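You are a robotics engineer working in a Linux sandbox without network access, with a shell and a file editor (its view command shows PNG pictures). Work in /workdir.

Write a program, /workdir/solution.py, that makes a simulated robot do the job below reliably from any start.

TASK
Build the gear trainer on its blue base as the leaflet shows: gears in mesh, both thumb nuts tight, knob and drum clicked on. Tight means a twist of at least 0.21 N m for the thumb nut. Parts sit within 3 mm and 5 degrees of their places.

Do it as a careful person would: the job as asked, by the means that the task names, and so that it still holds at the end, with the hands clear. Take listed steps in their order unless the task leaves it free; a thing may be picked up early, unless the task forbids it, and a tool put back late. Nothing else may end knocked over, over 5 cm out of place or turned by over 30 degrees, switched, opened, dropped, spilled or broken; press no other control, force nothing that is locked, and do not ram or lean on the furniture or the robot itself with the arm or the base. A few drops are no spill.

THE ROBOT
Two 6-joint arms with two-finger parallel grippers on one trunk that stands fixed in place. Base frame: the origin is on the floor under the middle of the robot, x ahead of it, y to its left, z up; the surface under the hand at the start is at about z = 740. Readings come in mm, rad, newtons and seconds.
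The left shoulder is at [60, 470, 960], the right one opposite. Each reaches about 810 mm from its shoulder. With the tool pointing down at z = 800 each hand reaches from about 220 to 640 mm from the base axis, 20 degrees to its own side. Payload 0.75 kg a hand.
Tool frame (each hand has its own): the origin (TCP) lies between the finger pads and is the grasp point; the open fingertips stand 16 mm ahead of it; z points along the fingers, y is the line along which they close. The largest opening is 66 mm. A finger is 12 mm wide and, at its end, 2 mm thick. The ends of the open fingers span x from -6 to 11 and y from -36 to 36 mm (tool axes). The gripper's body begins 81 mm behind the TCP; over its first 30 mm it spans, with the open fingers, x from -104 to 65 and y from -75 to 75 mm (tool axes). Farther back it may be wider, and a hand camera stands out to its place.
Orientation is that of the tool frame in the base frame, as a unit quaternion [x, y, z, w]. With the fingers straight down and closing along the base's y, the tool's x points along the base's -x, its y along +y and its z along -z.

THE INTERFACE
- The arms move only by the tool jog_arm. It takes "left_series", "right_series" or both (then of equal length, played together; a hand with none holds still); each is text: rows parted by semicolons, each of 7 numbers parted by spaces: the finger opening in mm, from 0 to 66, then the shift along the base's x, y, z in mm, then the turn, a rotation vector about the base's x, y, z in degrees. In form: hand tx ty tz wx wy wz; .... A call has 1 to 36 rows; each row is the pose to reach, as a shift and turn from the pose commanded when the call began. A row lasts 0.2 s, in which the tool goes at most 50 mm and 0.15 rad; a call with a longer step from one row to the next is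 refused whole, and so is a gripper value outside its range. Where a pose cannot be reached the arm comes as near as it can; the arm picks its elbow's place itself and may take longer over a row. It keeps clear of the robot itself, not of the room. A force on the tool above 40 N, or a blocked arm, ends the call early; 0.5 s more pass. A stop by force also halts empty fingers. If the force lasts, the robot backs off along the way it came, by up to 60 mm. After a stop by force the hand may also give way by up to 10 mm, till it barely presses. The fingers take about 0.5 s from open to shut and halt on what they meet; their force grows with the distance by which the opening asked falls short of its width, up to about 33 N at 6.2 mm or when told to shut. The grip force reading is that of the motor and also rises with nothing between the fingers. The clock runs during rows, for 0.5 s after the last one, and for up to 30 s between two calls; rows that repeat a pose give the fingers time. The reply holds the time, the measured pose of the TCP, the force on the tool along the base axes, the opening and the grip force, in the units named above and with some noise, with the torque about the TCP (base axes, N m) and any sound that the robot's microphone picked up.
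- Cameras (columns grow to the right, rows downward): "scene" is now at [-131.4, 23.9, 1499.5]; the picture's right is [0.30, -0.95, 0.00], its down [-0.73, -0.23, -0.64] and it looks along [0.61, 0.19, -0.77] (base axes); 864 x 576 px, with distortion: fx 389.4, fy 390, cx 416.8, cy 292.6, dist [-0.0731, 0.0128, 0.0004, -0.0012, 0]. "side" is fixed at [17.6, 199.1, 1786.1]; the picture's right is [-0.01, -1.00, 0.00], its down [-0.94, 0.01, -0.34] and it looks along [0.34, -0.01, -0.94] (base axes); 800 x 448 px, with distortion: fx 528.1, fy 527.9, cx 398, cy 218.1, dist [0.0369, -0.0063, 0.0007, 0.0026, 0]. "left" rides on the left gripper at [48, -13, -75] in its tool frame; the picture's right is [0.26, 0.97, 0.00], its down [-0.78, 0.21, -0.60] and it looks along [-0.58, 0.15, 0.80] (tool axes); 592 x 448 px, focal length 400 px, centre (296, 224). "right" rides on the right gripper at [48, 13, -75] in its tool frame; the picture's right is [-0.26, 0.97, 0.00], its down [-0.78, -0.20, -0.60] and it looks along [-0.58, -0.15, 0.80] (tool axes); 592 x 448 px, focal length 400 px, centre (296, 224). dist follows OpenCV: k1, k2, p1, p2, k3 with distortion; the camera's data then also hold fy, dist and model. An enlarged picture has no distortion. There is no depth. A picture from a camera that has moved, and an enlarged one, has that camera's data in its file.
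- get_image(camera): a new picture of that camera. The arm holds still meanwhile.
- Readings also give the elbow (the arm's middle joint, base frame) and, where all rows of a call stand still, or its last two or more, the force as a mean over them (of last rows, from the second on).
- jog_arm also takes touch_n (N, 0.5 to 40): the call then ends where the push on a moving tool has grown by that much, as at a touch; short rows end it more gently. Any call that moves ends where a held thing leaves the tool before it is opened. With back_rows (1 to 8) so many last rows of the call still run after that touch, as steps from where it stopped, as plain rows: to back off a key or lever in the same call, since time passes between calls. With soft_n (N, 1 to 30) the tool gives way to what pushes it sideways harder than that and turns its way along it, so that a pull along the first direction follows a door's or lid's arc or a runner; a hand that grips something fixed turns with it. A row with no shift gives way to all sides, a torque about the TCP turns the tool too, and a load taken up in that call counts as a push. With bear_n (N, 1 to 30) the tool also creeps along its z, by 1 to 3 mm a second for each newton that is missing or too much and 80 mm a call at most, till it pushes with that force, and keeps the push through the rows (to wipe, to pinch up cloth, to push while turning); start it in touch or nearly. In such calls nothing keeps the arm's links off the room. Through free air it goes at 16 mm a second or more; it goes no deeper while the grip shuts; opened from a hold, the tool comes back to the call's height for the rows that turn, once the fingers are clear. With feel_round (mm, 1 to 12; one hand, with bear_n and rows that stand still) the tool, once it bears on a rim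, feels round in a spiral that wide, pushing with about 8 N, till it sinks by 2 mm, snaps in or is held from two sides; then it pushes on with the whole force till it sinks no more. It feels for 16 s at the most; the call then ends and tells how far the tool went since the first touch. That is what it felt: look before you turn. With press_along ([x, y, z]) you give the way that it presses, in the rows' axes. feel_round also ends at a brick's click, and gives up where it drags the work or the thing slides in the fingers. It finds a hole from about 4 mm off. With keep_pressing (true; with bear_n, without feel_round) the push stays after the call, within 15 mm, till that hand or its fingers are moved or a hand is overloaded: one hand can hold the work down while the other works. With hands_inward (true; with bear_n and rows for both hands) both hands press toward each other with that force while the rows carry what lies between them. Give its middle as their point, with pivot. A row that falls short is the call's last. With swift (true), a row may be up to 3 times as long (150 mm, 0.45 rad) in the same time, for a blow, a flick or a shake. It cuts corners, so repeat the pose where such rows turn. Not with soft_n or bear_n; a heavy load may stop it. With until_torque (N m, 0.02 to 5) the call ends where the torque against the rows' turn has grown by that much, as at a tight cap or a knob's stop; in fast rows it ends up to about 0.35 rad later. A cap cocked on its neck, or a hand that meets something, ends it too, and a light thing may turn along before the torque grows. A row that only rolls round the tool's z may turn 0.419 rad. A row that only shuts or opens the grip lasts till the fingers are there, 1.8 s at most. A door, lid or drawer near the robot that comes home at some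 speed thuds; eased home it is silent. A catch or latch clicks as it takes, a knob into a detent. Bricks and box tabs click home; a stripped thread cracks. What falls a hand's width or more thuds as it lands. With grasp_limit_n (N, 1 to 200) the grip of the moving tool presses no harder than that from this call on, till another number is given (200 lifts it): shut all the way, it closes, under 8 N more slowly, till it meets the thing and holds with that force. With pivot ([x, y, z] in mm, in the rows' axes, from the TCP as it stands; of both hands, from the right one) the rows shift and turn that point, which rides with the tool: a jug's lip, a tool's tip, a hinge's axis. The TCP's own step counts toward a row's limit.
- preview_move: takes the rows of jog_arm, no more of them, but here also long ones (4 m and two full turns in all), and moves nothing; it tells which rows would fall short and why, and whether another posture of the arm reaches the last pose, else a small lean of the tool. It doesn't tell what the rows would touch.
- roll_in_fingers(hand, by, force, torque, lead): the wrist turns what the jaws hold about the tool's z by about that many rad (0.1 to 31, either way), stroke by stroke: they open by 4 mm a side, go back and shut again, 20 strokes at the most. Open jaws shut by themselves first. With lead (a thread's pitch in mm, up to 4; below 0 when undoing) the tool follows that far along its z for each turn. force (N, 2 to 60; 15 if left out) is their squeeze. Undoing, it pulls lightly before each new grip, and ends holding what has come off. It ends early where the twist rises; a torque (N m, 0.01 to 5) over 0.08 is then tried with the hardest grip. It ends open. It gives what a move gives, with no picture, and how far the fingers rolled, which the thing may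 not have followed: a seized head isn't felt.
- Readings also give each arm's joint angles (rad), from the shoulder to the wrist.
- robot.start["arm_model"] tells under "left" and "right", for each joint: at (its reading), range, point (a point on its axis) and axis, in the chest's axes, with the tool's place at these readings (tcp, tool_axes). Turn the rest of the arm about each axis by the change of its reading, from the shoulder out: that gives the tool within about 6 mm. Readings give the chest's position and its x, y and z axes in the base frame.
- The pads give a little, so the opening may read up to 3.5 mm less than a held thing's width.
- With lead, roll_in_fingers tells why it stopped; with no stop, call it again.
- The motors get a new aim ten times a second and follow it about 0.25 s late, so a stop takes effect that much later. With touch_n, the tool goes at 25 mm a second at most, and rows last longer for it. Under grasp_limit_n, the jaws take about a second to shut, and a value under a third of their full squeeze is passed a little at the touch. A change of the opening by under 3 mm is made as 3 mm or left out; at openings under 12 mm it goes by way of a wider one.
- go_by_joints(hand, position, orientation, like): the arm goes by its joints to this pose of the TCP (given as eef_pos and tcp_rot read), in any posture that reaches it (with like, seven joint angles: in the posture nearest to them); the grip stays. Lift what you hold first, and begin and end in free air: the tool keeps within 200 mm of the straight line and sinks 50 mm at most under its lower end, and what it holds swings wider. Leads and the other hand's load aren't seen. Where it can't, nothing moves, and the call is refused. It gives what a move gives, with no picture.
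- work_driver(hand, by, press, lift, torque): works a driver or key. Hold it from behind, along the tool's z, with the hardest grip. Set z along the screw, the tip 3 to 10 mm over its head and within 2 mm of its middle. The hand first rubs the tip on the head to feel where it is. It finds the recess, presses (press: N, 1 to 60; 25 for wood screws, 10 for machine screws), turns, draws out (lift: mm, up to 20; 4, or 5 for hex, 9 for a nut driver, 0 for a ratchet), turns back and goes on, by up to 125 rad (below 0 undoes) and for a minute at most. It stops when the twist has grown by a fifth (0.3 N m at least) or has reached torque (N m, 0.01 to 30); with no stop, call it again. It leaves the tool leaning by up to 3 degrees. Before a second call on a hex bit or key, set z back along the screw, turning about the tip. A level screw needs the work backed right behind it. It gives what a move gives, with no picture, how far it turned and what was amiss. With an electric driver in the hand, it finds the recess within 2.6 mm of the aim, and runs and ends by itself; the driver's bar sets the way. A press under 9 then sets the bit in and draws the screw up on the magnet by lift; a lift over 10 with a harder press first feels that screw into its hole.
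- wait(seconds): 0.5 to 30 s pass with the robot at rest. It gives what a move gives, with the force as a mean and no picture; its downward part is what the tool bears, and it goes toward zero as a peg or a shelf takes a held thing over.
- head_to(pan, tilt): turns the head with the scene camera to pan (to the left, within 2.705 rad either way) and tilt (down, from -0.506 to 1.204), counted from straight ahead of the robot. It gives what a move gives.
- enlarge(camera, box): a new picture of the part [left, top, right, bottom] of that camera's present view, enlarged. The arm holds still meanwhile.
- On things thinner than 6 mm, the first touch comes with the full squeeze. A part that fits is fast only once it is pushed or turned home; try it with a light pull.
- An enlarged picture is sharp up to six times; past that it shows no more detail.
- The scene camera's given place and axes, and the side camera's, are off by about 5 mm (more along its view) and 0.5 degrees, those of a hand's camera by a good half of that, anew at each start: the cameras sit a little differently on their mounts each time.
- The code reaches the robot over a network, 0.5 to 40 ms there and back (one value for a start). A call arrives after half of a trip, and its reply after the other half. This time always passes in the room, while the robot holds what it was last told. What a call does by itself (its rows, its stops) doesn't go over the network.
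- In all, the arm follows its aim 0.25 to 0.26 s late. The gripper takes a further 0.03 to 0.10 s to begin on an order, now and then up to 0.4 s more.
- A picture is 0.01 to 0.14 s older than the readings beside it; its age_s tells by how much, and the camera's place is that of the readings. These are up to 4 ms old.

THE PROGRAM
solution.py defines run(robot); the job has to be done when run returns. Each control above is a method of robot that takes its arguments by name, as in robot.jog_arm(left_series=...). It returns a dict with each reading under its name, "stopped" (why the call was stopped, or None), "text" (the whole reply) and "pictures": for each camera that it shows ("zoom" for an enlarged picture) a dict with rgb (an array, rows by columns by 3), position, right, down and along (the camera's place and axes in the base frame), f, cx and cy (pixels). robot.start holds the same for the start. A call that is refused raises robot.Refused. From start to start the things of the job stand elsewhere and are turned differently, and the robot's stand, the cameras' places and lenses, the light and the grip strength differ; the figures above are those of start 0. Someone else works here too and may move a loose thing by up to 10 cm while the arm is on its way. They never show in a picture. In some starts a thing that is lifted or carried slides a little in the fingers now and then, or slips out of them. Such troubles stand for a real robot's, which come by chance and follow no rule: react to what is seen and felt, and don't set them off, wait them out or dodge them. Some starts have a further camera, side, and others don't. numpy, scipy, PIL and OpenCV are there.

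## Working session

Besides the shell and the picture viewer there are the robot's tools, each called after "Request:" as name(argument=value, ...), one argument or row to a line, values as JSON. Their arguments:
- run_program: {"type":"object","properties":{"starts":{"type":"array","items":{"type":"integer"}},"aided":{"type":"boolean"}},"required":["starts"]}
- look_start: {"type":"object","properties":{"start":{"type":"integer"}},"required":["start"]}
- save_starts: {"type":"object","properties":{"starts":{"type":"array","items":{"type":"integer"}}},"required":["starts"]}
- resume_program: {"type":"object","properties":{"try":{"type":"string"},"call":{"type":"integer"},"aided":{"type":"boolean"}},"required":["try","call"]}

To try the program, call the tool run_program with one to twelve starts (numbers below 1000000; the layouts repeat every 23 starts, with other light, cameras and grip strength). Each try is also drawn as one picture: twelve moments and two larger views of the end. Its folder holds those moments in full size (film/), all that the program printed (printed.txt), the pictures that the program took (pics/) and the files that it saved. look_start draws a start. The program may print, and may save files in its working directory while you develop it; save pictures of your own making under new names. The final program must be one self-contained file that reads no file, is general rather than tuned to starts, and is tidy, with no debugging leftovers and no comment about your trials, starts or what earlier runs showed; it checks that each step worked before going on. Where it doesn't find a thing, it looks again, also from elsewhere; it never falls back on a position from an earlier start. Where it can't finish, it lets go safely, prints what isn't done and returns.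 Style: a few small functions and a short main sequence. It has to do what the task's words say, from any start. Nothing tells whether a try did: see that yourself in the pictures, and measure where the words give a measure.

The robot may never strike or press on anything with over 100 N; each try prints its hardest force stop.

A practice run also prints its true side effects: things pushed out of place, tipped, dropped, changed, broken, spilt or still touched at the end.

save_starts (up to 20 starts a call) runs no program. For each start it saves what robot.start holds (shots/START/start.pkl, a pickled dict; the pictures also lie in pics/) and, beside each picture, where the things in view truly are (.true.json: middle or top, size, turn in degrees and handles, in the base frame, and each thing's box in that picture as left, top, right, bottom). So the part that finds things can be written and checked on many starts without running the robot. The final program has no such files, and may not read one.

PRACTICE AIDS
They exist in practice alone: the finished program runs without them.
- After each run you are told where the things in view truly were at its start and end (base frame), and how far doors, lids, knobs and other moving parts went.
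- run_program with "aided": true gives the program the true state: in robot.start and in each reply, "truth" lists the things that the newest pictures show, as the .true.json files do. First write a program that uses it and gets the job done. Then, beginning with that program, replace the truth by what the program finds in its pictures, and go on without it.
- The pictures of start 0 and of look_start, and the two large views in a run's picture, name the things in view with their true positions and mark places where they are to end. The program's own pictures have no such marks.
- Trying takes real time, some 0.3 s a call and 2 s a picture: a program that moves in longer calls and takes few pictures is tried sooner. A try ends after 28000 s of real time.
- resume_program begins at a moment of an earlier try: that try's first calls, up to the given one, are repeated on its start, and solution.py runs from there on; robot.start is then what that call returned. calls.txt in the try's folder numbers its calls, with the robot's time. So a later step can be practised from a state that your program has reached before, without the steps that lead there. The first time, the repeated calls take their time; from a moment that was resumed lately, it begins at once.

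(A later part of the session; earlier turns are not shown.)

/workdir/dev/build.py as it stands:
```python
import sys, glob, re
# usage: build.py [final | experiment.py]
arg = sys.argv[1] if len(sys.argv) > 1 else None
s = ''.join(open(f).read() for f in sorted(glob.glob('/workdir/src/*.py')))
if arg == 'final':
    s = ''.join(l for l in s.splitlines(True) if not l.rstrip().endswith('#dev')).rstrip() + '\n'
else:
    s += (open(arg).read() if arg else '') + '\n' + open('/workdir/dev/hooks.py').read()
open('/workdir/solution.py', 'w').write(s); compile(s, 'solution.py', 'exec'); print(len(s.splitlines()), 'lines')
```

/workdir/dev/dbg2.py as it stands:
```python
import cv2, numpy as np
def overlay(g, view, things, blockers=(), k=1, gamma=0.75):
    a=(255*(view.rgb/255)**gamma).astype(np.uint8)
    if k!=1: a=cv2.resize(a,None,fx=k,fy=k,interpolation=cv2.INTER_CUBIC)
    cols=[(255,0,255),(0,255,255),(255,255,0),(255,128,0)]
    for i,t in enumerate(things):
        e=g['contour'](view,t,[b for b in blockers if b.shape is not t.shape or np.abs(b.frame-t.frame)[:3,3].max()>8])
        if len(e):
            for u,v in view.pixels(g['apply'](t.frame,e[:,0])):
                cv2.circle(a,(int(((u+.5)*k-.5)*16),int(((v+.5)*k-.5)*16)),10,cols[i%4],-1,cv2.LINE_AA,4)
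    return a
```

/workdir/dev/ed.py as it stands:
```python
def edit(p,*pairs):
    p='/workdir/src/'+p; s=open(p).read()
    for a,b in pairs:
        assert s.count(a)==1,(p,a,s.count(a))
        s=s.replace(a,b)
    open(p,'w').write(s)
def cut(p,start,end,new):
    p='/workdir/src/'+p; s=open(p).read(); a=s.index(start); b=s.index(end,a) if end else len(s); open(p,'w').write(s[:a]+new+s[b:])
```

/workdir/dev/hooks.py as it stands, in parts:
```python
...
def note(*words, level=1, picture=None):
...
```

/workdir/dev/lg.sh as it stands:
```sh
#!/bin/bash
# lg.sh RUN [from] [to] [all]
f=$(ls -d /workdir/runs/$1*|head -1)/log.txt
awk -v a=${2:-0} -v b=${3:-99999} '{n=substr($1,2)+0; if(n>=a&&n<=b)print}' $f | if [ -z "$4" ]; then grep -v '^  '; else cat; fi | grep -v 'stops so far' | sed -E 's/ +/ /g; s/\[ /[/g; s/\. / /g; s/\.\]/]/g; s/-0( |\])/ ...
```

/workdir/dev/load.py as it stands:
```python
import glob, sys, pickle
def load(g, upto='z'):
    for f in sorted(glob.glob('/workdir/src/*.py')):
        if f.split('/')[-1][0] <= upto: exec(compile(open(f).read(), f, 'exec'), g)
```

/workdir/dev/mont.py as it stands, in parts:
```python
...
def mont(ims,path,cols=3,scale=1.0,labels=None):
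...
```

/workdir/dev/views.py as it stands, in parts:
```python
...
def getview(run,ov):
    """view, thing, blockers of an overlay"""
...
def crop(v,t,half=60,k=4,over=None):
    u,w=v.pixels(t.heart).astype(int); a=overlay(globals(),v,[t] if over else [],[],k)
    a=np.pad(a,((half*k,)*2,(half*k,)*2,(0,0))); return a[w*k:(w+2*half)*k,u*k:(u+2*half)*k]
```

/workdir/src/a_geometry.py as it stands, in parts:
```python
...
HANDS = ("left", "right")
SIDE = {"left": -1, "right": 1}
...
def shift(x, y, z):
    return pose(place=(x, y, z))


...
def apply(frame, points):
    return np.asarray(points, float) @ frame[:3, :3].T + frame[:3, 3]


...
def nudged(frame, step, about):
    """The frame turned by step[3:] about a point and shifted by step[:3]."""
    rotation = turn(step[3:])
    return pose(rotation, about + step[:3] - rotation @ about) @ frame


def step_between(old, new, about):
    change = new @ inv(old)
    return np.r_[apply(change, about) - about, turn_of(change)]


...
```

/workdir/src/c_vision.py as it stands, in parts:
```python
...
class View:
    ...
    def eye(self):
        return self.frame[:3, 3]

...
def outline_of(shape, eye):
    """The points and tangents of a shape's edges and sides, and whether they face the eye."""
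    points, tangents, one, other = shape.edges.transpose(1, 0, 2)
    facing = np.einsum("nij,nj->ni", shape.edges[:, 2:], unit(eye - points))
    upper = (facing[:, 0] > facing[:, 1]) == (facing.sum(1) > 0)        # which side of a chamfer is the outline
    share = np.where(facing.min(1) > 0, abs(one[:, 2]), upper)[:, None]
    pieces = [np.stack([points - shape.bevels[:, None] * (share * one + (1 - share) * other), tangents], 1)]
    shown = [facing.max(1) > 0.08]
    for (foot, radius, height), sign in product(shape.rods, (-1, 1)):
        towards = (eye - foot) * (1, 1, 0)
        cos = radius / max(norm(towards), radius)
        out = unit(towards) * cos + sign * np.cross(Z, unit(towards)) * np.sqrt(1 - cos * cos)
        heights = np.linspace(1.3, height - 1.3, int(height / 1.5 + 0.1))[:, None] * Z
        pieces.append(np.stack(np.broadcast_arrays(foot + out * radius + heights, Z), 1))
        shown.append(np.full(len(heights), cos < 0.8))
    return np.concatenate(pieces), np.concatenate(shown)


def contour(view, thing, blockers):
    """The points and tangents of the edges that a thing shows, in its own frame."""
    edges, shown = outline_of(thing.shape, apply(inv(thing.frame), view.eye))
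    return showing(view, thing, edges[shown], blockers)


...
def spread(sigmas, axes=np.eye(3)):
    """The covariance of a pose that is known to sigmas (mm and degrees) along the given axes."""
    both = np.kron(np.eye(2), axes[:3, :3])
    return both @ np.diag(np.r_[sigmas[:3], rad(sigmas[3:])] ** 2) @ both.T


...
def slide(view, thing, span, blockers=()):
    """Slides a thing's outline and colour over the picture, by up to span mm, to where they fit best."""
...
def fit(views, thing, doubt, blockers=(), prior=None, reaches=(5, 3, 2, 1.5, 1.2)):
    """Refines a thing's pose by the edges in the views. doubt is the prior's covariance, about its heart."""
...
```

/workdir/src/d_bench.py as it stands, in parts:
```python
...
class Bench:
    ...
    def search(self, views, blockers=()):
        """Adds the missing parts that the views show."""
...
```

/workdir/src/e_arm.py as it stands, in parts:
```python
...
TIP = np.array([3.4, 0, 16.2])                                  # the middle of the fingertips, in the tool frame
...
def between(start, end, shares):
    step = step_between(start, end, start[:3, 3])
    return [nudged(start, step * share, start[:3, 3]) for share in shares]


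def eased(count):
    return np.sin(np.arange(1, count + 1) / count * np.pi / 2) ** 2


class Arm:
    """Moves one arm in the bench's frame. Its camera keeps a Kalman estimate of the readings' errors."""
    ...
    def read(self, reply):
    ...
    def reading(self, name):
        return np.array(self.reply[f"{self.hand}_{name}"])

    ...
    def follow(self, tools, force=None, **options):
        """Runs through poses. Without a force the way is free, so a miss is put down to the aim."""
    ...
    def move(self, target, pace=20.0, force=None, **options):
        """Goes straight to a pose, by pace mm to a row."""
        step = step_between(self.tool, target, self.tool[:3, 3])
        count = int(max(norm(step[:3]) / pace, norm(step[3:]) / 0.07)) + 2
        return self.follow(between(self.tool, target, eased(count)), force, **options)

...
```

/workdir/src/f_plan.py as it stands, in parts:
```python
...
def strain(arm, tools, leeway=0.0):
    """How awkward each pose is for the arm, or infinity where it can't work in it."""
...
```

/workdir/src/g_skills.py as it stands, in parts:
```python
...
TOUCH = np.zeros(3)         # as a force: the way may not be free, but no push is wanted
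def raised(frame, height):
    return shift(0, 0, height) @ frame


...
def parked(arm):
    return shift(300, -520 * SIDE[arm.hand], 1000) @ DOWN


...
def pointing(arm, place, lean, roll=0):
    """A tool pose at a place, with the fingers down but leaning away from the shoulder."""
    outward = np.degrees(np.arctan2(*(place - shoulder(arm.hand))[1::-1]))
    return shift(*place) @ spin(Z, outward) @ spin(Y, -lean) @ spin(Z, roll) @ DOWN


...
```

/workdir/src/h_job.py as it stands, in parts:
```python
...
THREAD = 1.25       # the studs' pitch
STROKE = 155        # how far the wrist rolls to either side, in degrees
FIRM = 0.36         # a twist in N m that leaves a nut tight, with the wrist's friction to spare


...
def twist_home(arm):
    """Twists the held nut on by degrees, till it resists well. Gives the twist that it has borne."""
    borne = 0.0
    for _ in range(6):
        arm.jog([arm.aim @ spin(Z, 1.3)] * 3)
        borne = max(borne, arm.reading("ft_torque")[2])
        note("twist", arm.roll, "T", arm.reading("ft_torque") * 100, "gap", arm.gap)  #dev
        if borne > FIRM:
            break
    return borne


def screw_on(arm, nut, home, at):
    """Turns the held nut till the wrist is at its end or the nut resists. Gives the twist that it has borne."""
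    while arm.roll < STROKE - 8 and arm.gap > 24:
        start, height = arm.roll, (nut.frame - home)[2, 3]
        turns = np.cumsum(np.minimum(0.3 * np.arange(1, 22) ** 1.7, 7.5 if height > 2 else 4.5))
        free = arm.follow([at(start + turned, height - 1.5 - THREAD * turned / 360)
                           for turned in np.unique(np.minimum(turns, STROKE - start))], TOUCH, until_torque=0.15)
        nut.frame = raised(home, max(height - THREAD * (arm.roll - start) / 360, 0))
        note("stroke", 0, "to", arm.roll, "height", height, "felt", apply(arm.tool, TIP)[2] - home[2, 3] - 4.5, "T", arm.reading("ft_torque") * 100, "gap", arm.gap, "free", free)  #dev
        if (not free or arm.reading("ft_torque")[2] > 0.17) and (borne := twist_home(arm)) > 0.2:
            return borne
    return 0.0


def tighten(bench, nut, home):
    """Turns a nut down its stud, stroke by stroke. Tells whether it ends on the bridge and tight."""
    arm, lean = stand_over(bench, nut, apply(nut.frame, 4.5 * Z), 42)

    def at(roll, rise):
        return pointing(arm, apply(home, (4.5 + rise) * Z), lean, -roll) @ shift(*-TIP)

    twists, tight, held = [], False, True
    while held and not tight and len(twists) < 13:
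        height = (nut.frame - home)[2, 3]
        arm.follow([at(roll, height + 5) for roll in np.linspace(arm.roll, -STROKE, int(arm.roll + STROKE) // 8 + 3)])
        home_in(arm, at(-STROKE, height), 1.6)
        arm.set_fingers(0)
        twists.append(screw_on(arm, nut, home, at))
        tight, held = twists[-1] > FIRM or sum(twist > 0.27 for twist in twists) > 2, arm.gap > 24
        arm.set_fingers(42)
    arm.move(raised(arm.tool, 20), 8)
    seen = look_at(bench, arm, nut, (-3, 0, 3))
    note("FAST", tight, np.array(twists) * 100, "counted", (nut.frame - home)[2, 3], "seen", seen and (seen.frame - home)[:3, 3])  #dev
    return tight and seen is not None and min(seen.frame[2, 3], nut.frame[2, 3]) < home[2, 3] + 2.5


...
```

```bash
cd /workdir && cat dev/ov.py dev/views.py; python dev/ov.py 021_start9 64 68 70 76
```

```text
import sys,cv2; sys.path.insert(0,'/workdir/dev'); from mont import mont
# ov.py RUN n n n ... -> /tmp/a.png
import glob
d=glob.glob(f'/workdir/runs/{sys.argv[1]}*')[0]; ns=sys.argv[2:]
mont([cv2.imread(f'{d}/ov{int(n):03d}.jpg')[...,::-1] for n in ns],'/tmp/a.png',min(3,len(ns)) if len(ns)!=4 else 2,1.0 if len(ns)<=4 else 0.8,ns)
import sys,glob,json; sys.path.insert(0,'/workdir/dev')
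from load import *; load(globals())
from PIL import Image
from dbg2 import overlay; from mont import mont
np.set_printoptions(precision=2,suppress=True,linewidth=200)
SH={s.name:s for s in (*PARTS,BASE,RACK,LEAFLET)}
def recs(p):
    f=open(p,'rb')
    while True:
        try: yield pickle.load(f)
        except EOFError: return
def getview(run,ov):
    """view, thing, blockers of an overlay"""
    r=[r for r in recs(f'/workdir/runs/{run}/views.pkl') if r[0]==ov][0]
    calls=[int(l.split()[0]) for l in open(f'/workdir/runs/{run}/calls.txt') if l.split()[-1] in('get_image','enlarge')]
    pngs=sorted((p for p in glob.glob(f'/workdir/runs/{run}/pics/*.png') if '/000_' not in p),key=lambda p:int(p.split('/')[-1].split('_')[0]))
    png=pngs[calls.index(r[1])]
    v=View(dict(rgb=np.array(Image.open(png).convert('RGB')),f=r[3],cx=r[4][0],cy=r[4][1]),r[2])
    import re
    gap=66
    for l in open(f'/workdir/runs/{run}/log.txt'):
        m=re.match(r'\s*c(\d+) .*gap (\S+)',l)
        if m and int(m[1])<=r[1]: gap=float(m[2])
    mk=lambda n,f: Thing(fingers_shape(gap) if n=='fingers' else SH[n],f)
    return v,mk(*r[5][0]),[mk(*b) for b in r[6]]
def crop(v,t,half=60,k=4,over=None):
    u,w=v.pixels(t.heart).astype(int); a=overlay(globals(),v,[t] if over else [],[],k)
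    a=np.pad(a,((half*k,)*2,(half*k,)*2,(0,0))); return a[w*k:(w+2*half)*k,u*k:(u+2*half)*k]
```

View /tmp/a.png

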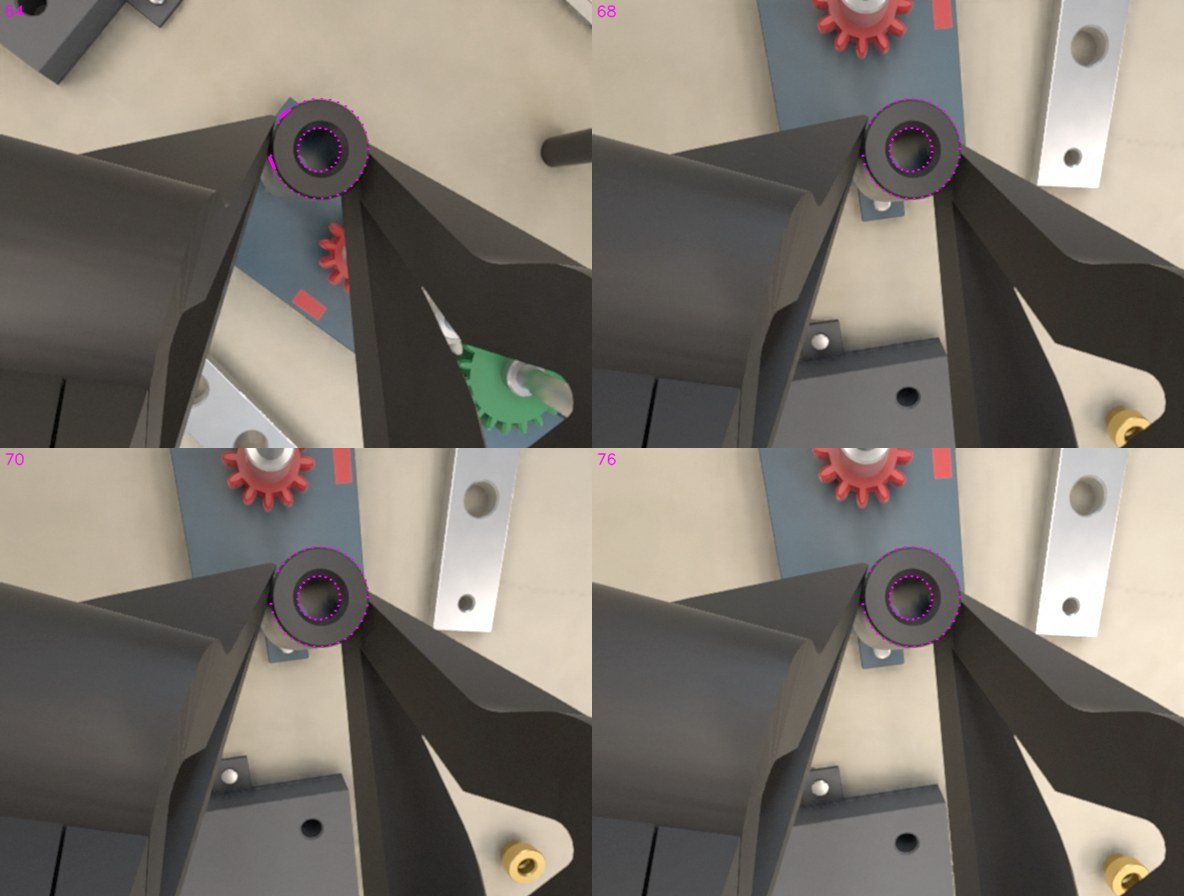

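```bash
cd /workdir && dev/lg.sh 021_start9 176 187 | cut -c1-170; cat > /tmp/t.py <<'EOF'
exec(open('/workdir/dev/views.py').read())
v,t,bl=getview('021_start9',64)
tool=bl[0].frame
off=np.r_[tool[:3,:3]@[4.1,0.5,0.8], tool[:3,:3]@rad([-0.7,10.7,-0.5])]
held=replace(t,frame=nudged(t.frame,-off,t.heart))
tip=apply(tool,TIP)
def show(m,name):
    n=len(contour(v,m.thing,bl))
    print(name,round(m.score,2),n,round(m.score*(n+10),1),np.kron(np.eye(2), tool[:3, :3].T) @ step_between(held.frame, m.thing.frame, tip) * (1, 1, 1, 57.3, 57.3, 57.3))
    return crop(v,m.thing,70,4,True)
ims=[show(fit([v], held, spread([0.15, 0.1, 0.15, 0.25, 0.3, 3], tool), bl),'first')]
for degrees in (0, -8, 8, -16, 16):
    guess = replace(held, frame=nudged(held.frame, np.r_[0, 0, 0, tool[:3, 1] * rad(degrees)], tip))
    slid = fit([v], slide(v, guess, 10, bl).thing, spread([3, 0.4, 3, 1.5, 5, 4], tool), bl, guess, (8, 5, 3, 2, 1.5, 1.2))
    ims.append(show(slid,degrees))
mont(ims,'/tmp/a.png',3,0.8)
EOF
python /tmp/t.py
```

```text
c177 t354 sight left pillar span 5 rough 0.43 score 0.50 off [-0.4 0.6 0.1 0 0 0 ] [ov062 n177]
c181 t359 gripped pillar gap 18.50 force 33.30 in tool [-15.4 0.6 37.4] planned [-15.1 0 37.2]
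c181 t359 turn 1.39 clash 0.00
c186 t376 sight left base span 2.97 rough 0.76 score 0.78 off [-0.1 0.1 0 0 0 0 ] [ov063 n186]
c186 t376 load left pillar first 0.40 score 0.64 off (tool) [4.1 0.5 0.8 -0.7 10.7 -0.5] [ov064 n186]
c186 t376 turn 0.82 clash 0.00
first 0.4 88 38.9 [ 0.    0.16 -0.    0.01 -0.01  1.31]
0 0.74 91 74.4 [ 2.35  0.12 -0.87 -0.01  6.44  0.35]
-8 0.58 89 57.2 [ 1.17  0.04 -2.17  0.07 -0.39  0.26]
8 0.76 111 91.5 [ 3.33  0.4  -0.33 -0.74 10.77 -0.38]
-16 0.42 96 44.4 [ -0.91   0.19  -2.49   0.31 -11.03   1.09]
16 0.72 100 79.2 [ 3.8   0.19 -0.26 -0.01 12.84  0.6 ]
```

View /tmp/a.png

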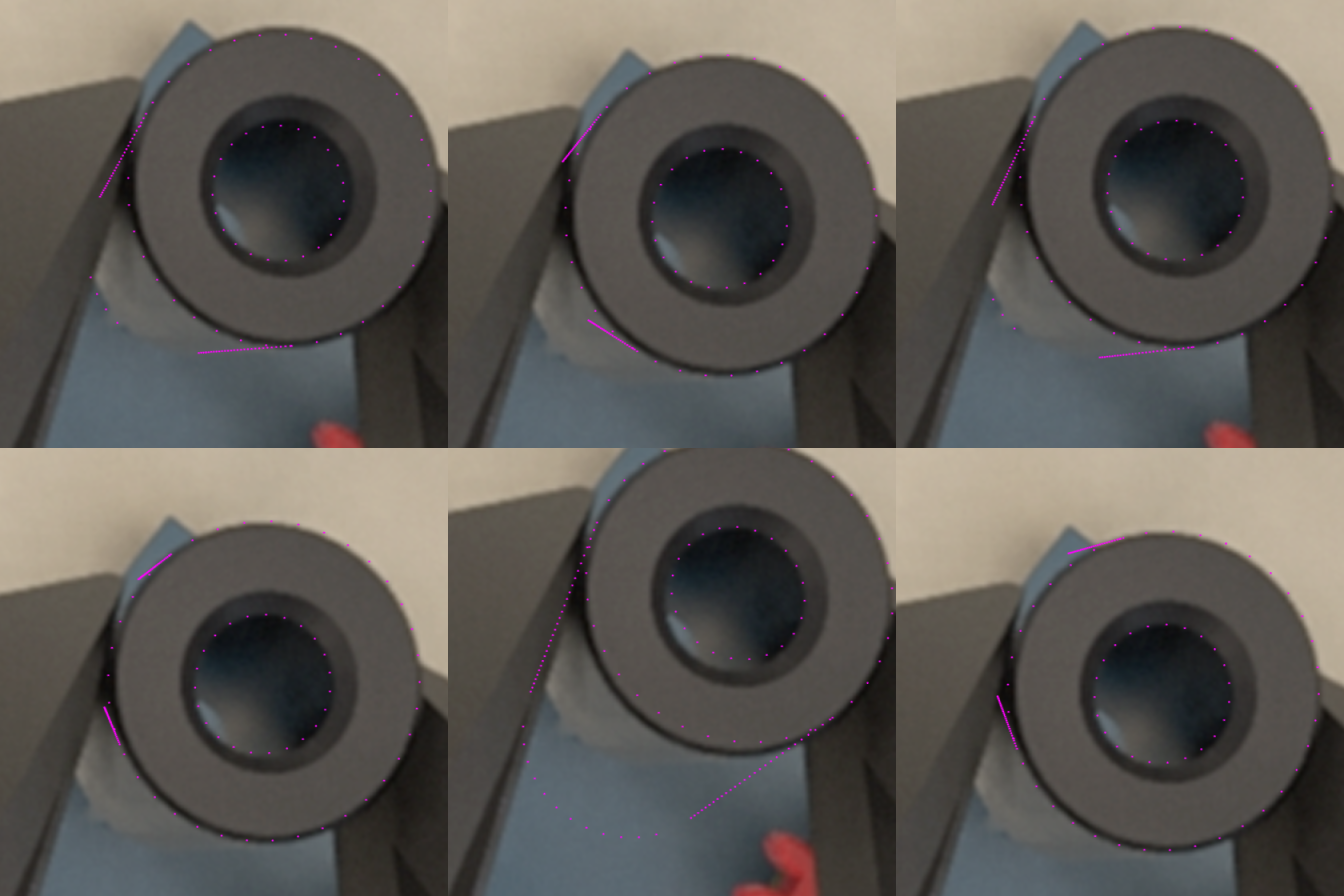

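```bash
cd /workdir && for d in runs/01[2-9]* runs/02*; do dev/lg.sh $(basename $d) | grep " load " | python -c "
import sys,re
for l in sys.stdin:
    v=[float(x) for x in re.search(r'\(tool\) \[(.*?)\]',l)[1].split()]
    if max(map(abs,v[:3]))>1.5 or max(map(abs,v[3:5]))>2: print('$(basename $d)',l.strip()[:130])
"; done | tail -50
```

```text
019_start0 c420 t824 load right thumb nut first 0.43 score 0.47 off (tool) [-1.2 -0.2 0.5 -0.3 -6.4 -1.1] [ov124 n420]
019_start0 c599 t1187 load left knob first 0.11 score 0.52 off (tool) [-1.6 0 5.3 0 15.9 0.1] [ov136 n599]
019_start0 c642 t1277 load right drum first 0.22 score 0.52 off (tool) [-0.6 -0.1 4.7 -0.1 6.8 -0.8] [ov146 n642]
019_start1 c46 t105 load left bush first 0.51 score 0.67 off (tool) [0.7 0 -1.9 0.1 -0.5 0 ] [ov016 n46]
019_start1 c96 t181 load left bush first 0.53 score 0.64 off (tool) [0.4 0 -0.3 0.2 -2.4 -0.2] [ov032 n96]
019_start1 c185 t347 load left green gear first 0.35 score 0.56 off (tool) [-0.1 0.1 -1.6 0.1 0.7 -0.1] [ov064 n185]
019_start2 c104 t198 load left white gear first 0.32 score 0.44 off (tool) [-0.1 -0.2 -1.8 0.3 0.8 -0.2] [ov040 n104]
019_start2 c122 t229 load left red gear first 0.44 score 0.54 off (tool) [0.3 -0.1 -1.6 0.1 0.4 -0.1] [ov048 n122]
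019_start2 c337 t627 load right thumb nut first 0.31 score 0.42 off (tool) [-1 -0.1 1.7 -0.2 1 0 ] [ov118 n337]
019_start2 c358 t670 load left thumb nut first 0.39 score 0.48 off (tool) [0.3 0.1 0.2 0.1 4.3 0 ] [ov124 n358]
019_start2 c503 t1015 load right thumb nut first 0.30 score 0.44 off (tool) [-0.4 -0.1 -0.4 -0.1 2.8 0.2] [ov136 n503]
019_start2 c672 t1379 load right drum first 0.33 score 0.56 off (tool) [-1 -0.2 2.2 0.3 -0.6 0 ] [ov158 n672]
019_start4 c237 t483 load right red gear first 0.28 score 0.49 off (tool) [-2.7 -0.2 3.9 0.1 -1.7 0.2] [ov074 n237]
019_start4 c290 t584 load right pillar first 0.50 score 0.59 off (tool) [-0.3 -0.2 1.7 0 1.8 0.3] [ov090 n290]
019_start4 c458 t892 load right bush first 0.45 score 0.52 off (tool) [-0.2 -0.1 0.5 0.1 -2.1 -0.2] [ov140 n458]
019_start4 c480 t930 load right thumb nut first 0.37 score 0.39 off (tool) [-0.8 -0.1 0.4 -0.2 3.1 0.4] [ov148 n480]
019_start4 c575 t1169 load right thumb nut first 0.26 score 0.39 off (tool) [-1.5 -0.1 1.1 0 2.8 0.2] [ov160 n575]
019_start4 c686 t1443 load right knob first 0.27 score 0.50 off (tool) [-0.8 -0.2 1.7 -0.2 0.8 0.3] [ov176 n686]
019_start4 c719 t1491 load right drum first 0.37 score 0.49 off (tool) [-1.5 -0.1 2.1 0.2 -3.8 0.2] [ov186 n719]
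019_start5 c337 t640 load left bush first 0.41 score 0.48 off (tool) [-0.5 0 1 0 -8 0.1] [ov110 n337]
019_start5 c367 t691 load left thumb nut first 0.40 score 0.49 off (tool) [-0.4 0.1 1.6 0.1 16.6 0.4] [ov118 n367]
019_start5 c499 t988 load right thumb nut first 0.26 score 0.44 off (tool) [-1.1 0.3 2.8 0 1.1 -0.8] [ov130 n499]
019_start5 c834 t1597 load right knob first 0.16 score 0.59 off (tool) [-1.6 0.3 2.4 0 6.9 0 ] [ov146 n834]
019_start5 c874 t1671 load right drum first 0.20 score 0.49 off (tool) [-0.8 0.5 3.5 0.1 -0.1 1.2] [ov156 n874]
019_start7 c92 t181 load left bush first 0.46 score 0.57 off (tool) [-1.2 0.3 1.8 0.2 -0.8 0.7] [ov032 n92]
019_start7 c372 t709 load left bush first 0.47 score 0.53 off (tool) [-0.4 0.2 -0.6 0.2 -7.2 0.7] [ov116 n372]
019_start7 c404 t777 load right thumb nut first 0.37 score 0.53 off (tool) [-1.6 -0.1 1.1 -0.1 -2.3 -0.9] [ov124 n404]
019_start7 c564 t1114 load right thumb nut first 0.22 score 0.46 off (tool) [-0.5 -0.2 -0.8 -0.2 3.1 0.5] [ov136 n564]
019_start7 c675 t1376 load right knob first 0.26 score 0.54 off (tool) [-1.2 -0.3 3.8 0.1 6.9 -0.6] [ov148 n675]
021_start1 c46 t105 load left bush first 0.36 score 0.69 off (tool) [0.3 0 -1.9 0.2 -0.6 -0.1] [ov016 n46]
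021_start1 c159 t306 load left red gear first 0.23 score 0.46 off (tool) [0.7 -0.2 4 0.2 3.4 0.1] [ov056 n159]
021_start1 c663 t1416 load right knob first 0.48 score 0.63 off (tool) [0.6 0 -0.1 0.1 2.1 0.6] [ov164 n663]
021_start10 c174 t338 load right green gear first 0.31 score 0.56 off (tool) [-2.1 0 3.1 1.4 0.4 -0.3] [ov064 n174]
021_start10 c326 t612 load left bush first 0.15 score 0.24 off (tool) [-2.3 -0.2 1.6 0 -6.9 0.7] [ov120 n326]
021_start10 c350 t658 load right bush first 0.23 score 0.59 off (tool) [1.7 0 1.2 0.1 0.7 -0.1] [ov130 n350]
021_start10 c371 t690 load right thumb nut first 0.33 score 0.50 off (tool) [0.2 -0.1 -1.7 -0.4 2.6 0.1] [ov138 n371]
021_start10 c464 t956 load right thumb nut first 0.48 score 0.56 off (tool) [1.1 -0.1 -1.6 -0.2 -1.5 -0.4] [ov151 n464]
021_start3 c137 t245 load left white gear first 0.35 score 0.46 off (tool) [-0.3 -0.1 -2 0.1 1.6 -0.4] [ov048 n137]
021_start3 c636 t1346 load right drum first 0.47 score 0.58 off (tool) [0.1 0 -0.8 0.4 -2.1 -0.6] [ov162 n636]
021_start6 c350 t631 load right thumb nut first 0.41 score 0.48 off (tool) [0.7 -0.1 -2.2 -0.3 3.4 0.2] [ov120 n350]
021_start6 c461 t927 load right thumb nut first 0.35 score 0.53 off (tool) [0.5 -0.1 -2.3 -0.3 0.7 0.5] [ov138 n461]
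021_start6 c548 t1195 load right knob first 0.59 score 0.60 off (tool) [0.3 0 0.4 0.1 2.7 0.3] [ov150 n548]
021_start6 c583 t1265 load right drum first 0.53 score 0.60 off (tool) [-0.1 0 -1.3 0.4 -2.3 -0.6] [ov160 n583]
021_start8 c333 t604 load left thumb nut first 0.30 score 0.44 off (tool) [0.2 0 -1.6 0.2 2 -0.4] [ov112 n333]
021_start8 c571 t1217 load right knob first 0.57 score 0.58 off (tool) [0.2 -0.1 -0.3 0.1 2.7 0.7] [ov136 n571]
021_start8 c605 t1286 load right drum first 0.47 score 0.52 off (tool) [0.4 0 -0.8 0.3 -3.2 -0.7] [ov146 n605]
021_start8 c618 t1311 load right drum first 0.20 score 0.43 off (tool) [-0.2 0 -1.3 0.5 20.2 -1.2] [ov150 n618]
021_start9 c139 t275 load left red gear first 0.36 score 0.41 off (tool) [1.8 0 2.3 0 1.4 -0.3] [ov050 n139]
021_start9 c186 t376 load left pillar first 0.40 score 0.64 off (tool) [4.1 0.5 0.8 -0.7 10.7 -0.5] [ov064 n186]
021_start9 c666 t1497 load right knob first 0.57 score 0.57 off (tool) [-0.4 -0.1 0.1 0 2.5 0.2] [ov178 n666]awk: fatal: cannot open file `/workdir/runs/012_start0/log.txt' for reading: No such file or directory
awk: fatal: cannot open file `/workdir/runs/012_start1/log.txt' for reading: No such file or directory
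awk: fatal: cannot open file `/workdir/runs/012_start10/log.txt' for reading: No such file or directory
awk: fatal: cannot open file `/workdir/runs/012_start11/log.txt' for reading: No such file or directory
awk: fatal: cannot open file `/workdir/runs/012_start2/log.txt' for reading: No such file or directory
awk: fatal: cannot open file `/workdir/runs/012_start3/log.txt' for reading: No such file or directory
awk: fatal: cannot open file `/workdir/runs/012_start4/log.txt' for reading: No such file or directory
awk: fatal: cannot open file `/workdir/runs/012_start5/log.txt' for reading: No such file or directory
awk: fatal: cannot open file `/workdir/runs/012_start6/log.txt' for reading: No such file or directory
awk: fatal: cannot open file `/workdir/runs/012_start7/log.txt' for reading: No such file or directory
awk: fatal: cannot open file `/workdir/runs/012_start8/log.txt' for reading: No such file or directory
awk: fatal: cannot open file `/workdir/runs/012_start9/log.txt' for reading: No such file or directory
```

```bash
cd /workdir && cat > /tmp/e.py <<'EOF'
exec(open('/workdir/dev/ed.py').read())
edit('c_vision.py', ('''        heights = np.linspace(1.3, height - 1.3, int(height / 1.5 + 0.1))[:, None] * Z
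''', '''        count = int(height * min(norm(towards) / norm(eye - foot), 0.67) + 0.1)         # few if seen end on
        heights = np.linspace(1.3, height - 1.3, count)[:, None] * Z
'''))
cut('h_job.py', 'def screw_on(', 'def tighten(', '''def screw_on(arm, nut, home, at):
    """Turns the held nut till the wrist is at its end or the nut resists. Gives the twist that it has borne."""
    seated = (nut.frame - home)[2, 3] < 0.4
    while arm.gap > 24:
        if seated and (borne := twist_home(arm)) > 0.2:
            return borne
        if arm.roll > STROKE - 8:
            break
        start, height = arm.roll, (nut.frame - home)[2, 3]
        turns = np.cumsum(np.minimum(0.3 * np.arange(1, 22) ** 1.7, 7.5 if height > 2 else 4.5))
        free = arm.follow([at(start + turned, height - 1.5 - THREAD * turned / 360)
                           for turned in np.unique(np.minimum(turns, STROKE - start))], TOUCH, until_torque=0.15)
        nut.frame = raised(home, max(height - THREAD * (arm.roll - start) / 360, 0))
        note("stroke", 0, "to", arm.roll, "height", height, "felt", apply(arm.tool, TIP)[2] - home[2, 3] - 4.5, "T", arm.reading("ft_torque") * 100, "gap", arm.gap, "free", free)  #dev
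        seated = not free or arm.reading("ft_torque")[2] > 0.17 or (nut.frame - home)[2, 3] < 0.1
    return 0.0


''')
edit('h_job.py', ('''        tight, held = twists[-1] > FIRM or sum(twist > 0.27 for twist in twists) > 2, arm.gap > 24
''', '''        tight, held = any(sum(twist > least for twist in twists) > k for k, least in enumerate(FIRM)), arm.gap > 24
'''), ('''FIRM = 0.36         # a twist in N m that leaves a nut tight, with the wrist's friction to spare
''', '''FIRM = (0.36, 0.3, 0.27)    # twists in N m that show a nut tight if read in one, two or three grips
'''), ('''        if borne > FIRM:
''', '''        if borne > FIRM[0]:
'''))
EOF
python /tmp/e.py; cat dev/ed.py; python dev/build.py; python /tmp/t.py
cat > /tmp/exp.py <<'EOF'

def run(robot):
    arms = [Arm(robot, hand) for hand in HANDS]
    for arm in arms: arm.move(parked(arm), 28)
    rng = np.random.default_rng(1)
    out = []
    for arm in arms:
        n = 0
        while n < 10:
            place = np.array([rng.uniform(400, 560), rng.uniform(-130, 230) * -SIDE[arm.hand], 920])
            tool = pointing(arm, place, rng.uniform(0, 45), rng.uniform(-20, 20) + 180 * 0)
            cost = strain(arm, tool[None])[0]
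            if not 0.5 < cost < 8: continue
            n += 1
            for variant in 'ABC':
                arm.move(shift(-60, -60 * SIDE[arm.hand], 40) @ tool, 28)
                arm.move(raised(tool, 22), 20)
                arm.move(raised(tool, 8), 6)
                target = shift(*rng.normal(0, 0.7, 3)) @ tool
                misses = []
                for attempt in range(6):
                    if variant == 'A' or not attempt: arm.move(target, 6)
                    else:
                        if variant == 'C': arm.unsure = 1.5
                        over = raised(target, 6)
                        arm.follow([over, over, *between(over, target, eased(3))])
                    misses.append((arm.tool - target)[:3, 3])
                out.append((variant, cost, misses))
        arm.move(parked(arm), 28)
    pickle.dump(out, open('home.pkl', 'wb'))
EOF
python dev/build.py /tmp/exp.py
```

```text
def edit(p,*pairs):
    p='/workdir/src/'+p; s=open(p).read()
    for a,b in pairs:
        assert s.count(a)==1,(p,a,s.count(a))
        s=s.replace(a,b)
    open(p,'w').write(s)
def cut(p,start,end,new):
    p='/workdir/src/'+p; s=open(p).read(); a=s.index(start); b=s.index(end,a) if end else len(s); open(p,'w').write(s[:a]+new+s[b:])
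1758 lines
first 0.4 67 31.0 [ 0.01  0.15  0.    0.01 -0.01  1.29]
0 0.64 65 48.4 [ 1.38  0.07 -1.77  0.05  1.11  0.31]
-8 0.57 72 46.6 [ 0.73 -0.01 -3.2  -0.04 -3.82 -0.17]
8 0.64 64 47.3 [ 2.34  0.12 -0.63  0.08  6.67  0.56]
-16 0.46 79 40.8 [ -0.93   0.19  -2.67   0.31 -11.37   1.02]
16 0.65 65 49.1 [ 3.66  0.18 -0.21  0.03 12.51  0.7 ]
1788 lines
```

Request:
run_program(
  starts=[9,3],
)

```text
start 9: the program ran to its end; ended at 887 s after 544 calls; force stops 0; side effects: none; picture: runs/022_start9/film.png
truly, at the start (base frame, mm): brass bush middle [299.0, 110.0, 748.0], turned 35.0 degrees; brass bush middle [389.0, 255.0, 748.0], turned -137.0 degrees; brass bush middle [369.0, -177.0, 748.0], turned -56.0 degrees; brass bush middle [357.0, 315.0, 748.0], turned 32.0 degrees; brass bush middle [654.0, 144.0, 748.0], turned 179.0 degrees; brass bush middle [274.0, 215.0, 748.0], turned -159.0 degrees; red gear shaft middle [492.0, 222.0, 765.0], turned 140.0 degrees; white gear shaft middle [547.0, 388.0, 776.0], turned 154.0 degrees; green gear shaft middle [349.0, 395.0, 782.0], turned 108.0 degrees; bearing bridge middle [374.0, 34.0, 745.0], turned 80.0 degrees; spacer pillar middle [301.0, -165.0, 762.0], turned 101.0 degrees; spacer pillar middle [628.0, -17.0, 762.0], turned 77.0 degrees; thumb nut middle [582.0, -305.0, 747.0], turned -91.0 degrees; thumb nut middle [487.0, -331.0, 747.0], turned -68.0 degrees; hand knob middle [565.0, -191.0, 748.0], turned 118.0 degrees; output drum middle [326.0, -267.0, 748.0], turned 53.0 degrees
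truly, at the end (base frame, mm): brass bush middle [299.0, 110.0, 748.0], turned 35.0 degrees; brass bush middle [389.0, 255.0, 748.0], turned -137.0 degrees; brass bush middle [369.0, -177.0, 748.0], turned -56.0 degrees; brass bush middle [357.0, 315.0, 748.0], turned 32.0 degrees; brass bush middle [654.0, 144.0, 748.0], turned 179.0 degrees; brass bush middle [274.0, 215.0, 748.0], turned -159.0 degrees; red gear shaft middle [492.0, 222.0, 765.0], turned 140.0 degrees; white gear shaft middle [547.0, 388.0, 776.0], turned 154.0 degrees; green gear shaft middle [349.0, 395.0, 782.0], turned 108.0 degrees; bearing bridge middle [374.0, 34.0, 745.0], turned 80.0 degrees; spacer pillar middle [301.0, -165.0, 762.0], turned 101.0 degrees; spacer pillar middle [628.0, -17.0, 762.0], turned 77.0 degrees; thumb nut middle [582.0, -305.0, 747.0], turned -91.0 degrees; thumb nut middle [487.0, -331.0, 747.0], turned -68.0 degrees; hand knob middle [565.0, -191.0, 748.0], turned 118.0 degrees; output drum middle [326.0, -267.0, 748.0], turned 53.0 degrees

start 3: the program ran to its end; ended at 870 s after 544 calls; force stops 0; side effects: none; picture: runs/022_start3/film.png
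truly, at the start (base frame, mm): brass bush middle [271.0, 302.0, 748.0], turned -65.0 degrees; brass bush middle [305.0, 433.0, 748.0], turned -118.0 degrees; brass bush middle [231.0, 50.0, 748.0], turned -100.0 degrees; brass bush middle [617.0, 256.0, 748.0], turned 46.0 degrees; brass bush middle [295.0, 360.0, 748.0], turned -35.0 degrees; brass bush middle [556.0, 186.0, 748.0], turned -20.0 degrees; red gear shaft middle [384.0, 244.0, 782.0], turned 178.0 degrees; white gear shaft middle [576.0, 112.0, 776.0], turned 106.0 degrees; green gear shaft middle [483.0, 442.0, 782.0], turned -164.0 degrees; bearing bridge middle [580.0, -72.0, 745.0], turned -87.0 degrees; spacer pillar middle [505.0, -327.0, 762.0], turned -176.0 degrees; spacer pillar middle [546.0, -223.0, 762.0], turned -84.0 degrees; thumb nut middle [336.0, -142.0, 747.0], turned 73.0 degrees; thumb nut middle [284.0, 147.0, 747.0], turned -143.0 degrees; hand knob middle [349.0, -265.0, 748.0], turned 22.0 degrees; output drum middle [463.0, -203.0, 748.0], turned -76.0 degrees
truly, at the end (base frame, mm): brass bush middle [271.0, 302.0, 748.0], turned -65.0 degrees; brass bush middle [305.0, 433.0, 748.0], turned -118.0 degrees; brass bush middle [231.0, 50.0, 748.0], turned -100.0 degrees; brass bush middle [617.0, 256.0, 748.0], turned 46.0 degrees; brass bush middle [295.0, 360.0, 748.0], turned -35.0 degrees; brass bush middle [556.0, 186.0, 748.0], turned -20.0 degrees; red gear shaft middle [384.0, 244.0, 782.0], turned 178.0 degrees; white gear shaft middle [576.0, 112.0, 776.0], turned 106.0 degrees; green gear shaft middle [483.0, 442.0, 782.0], turned -164.0 degrees; bearing bridge middle [580.0, -72.0, 745.0], turned -87.0 degrees; spacer pillar middle [505.0, -327.0, 762.0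], turned -176.0 degrees; spacer pillar middle [546.0, -223.0, 762.0], turned -84.0 degrees; thumb nut middle [336.0, -142.0, 747.0], turned 73.0 degrees; thumb nut middle [284.0, 147.0, 747.0], turned -143.0 degrees; hand knob middle [349.0, -265.0, 748.0], turned 22.0 degrees; output drum middle [463.0, -203.0, 748.0], turned -76.0 degrees
```

```bash
cd /workdir && python -c "
import pickle,numpy as np,glob
np.set_printoptions(precision=2,suppress=True,linewidth=200)
out=sum((pickle.load(open(f,'rb')) for f in glob.glob('runs/022*/home.pkl')),[])
for v in 'ABC':
    m=np.array([o[2] for o in out if o[0]==v]); d=np.linalg.norm(m*(1,1,.6),axis=2); xy=np.linalg.norm(m[...,:2],axis=2)
    print(v,len(m),'mean',d.mean(0),'max',d.max(0),'xy',xy.mean(0), 'xymax',xy.max(0))
    for tol in (0.7,1.3):
        ok=d<tol*(1+np.arange(6)/5); k=np.where(ok.any(1),ok.argmax(1),5); print('  tol',tol,'attempts',(k+1).mean(),'final',d[np.arange(len(d)),k].mean(),d[np.arange(len(d)),k].max(),'never',(~ok.any(1)).sum())
"
```

```text
A 40 mean [1.39 1.37 1.1  1.37 1.31 1.2 ] max [5.37 4.6  4.31 4.32 4.58 3.23] xy [0.93 0.85 0.71 0.81 0.84 0.77] xymax [1.68 1.9  1.49 1.8  1.75 1.95]
  tol 0.7 attempts 3.15 final 0.8419447618659504 2.9205722033636765 never 2
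  tol 1.3 attempts 1.675 final 0.9811888584187518 1.545544867426242 never 0
B 40 mean [1.33 1.27 1.14 1.14 1.25 1.16] max [4.86 3.18 4.31 2.7  3.88 3.97] xy [0.95 0.99 0.77 0.8  0.93 0.76] xymax [2.61 2.53 2.33 2.38 2.38 1.87]
  tol 0.7 attempts 3.15 final 0.8394080188028094 2.186137234801756 never 4
  tol 1.3 attempts 1.525 final 0.933253784347275 1.7278929886373757 never 0
C 40 mean [1.58 1.23 1.02 1.11 1.29 1.54] max [3.56 3.11 2.16 3.14 3.65 4.56] xy [1.09 0.8  0.76 0.81 0.86 0.98] xymax [3.   1.37 1.98 1.85 2.45 2.53]
  tol 0.7 attempts 3.175 final 0.7431535923822887 2.7271557989933246 never 4
  tol 1.3 attempts 1.725 final 0.9441731381148649 1.5399989114527304 never 0
```

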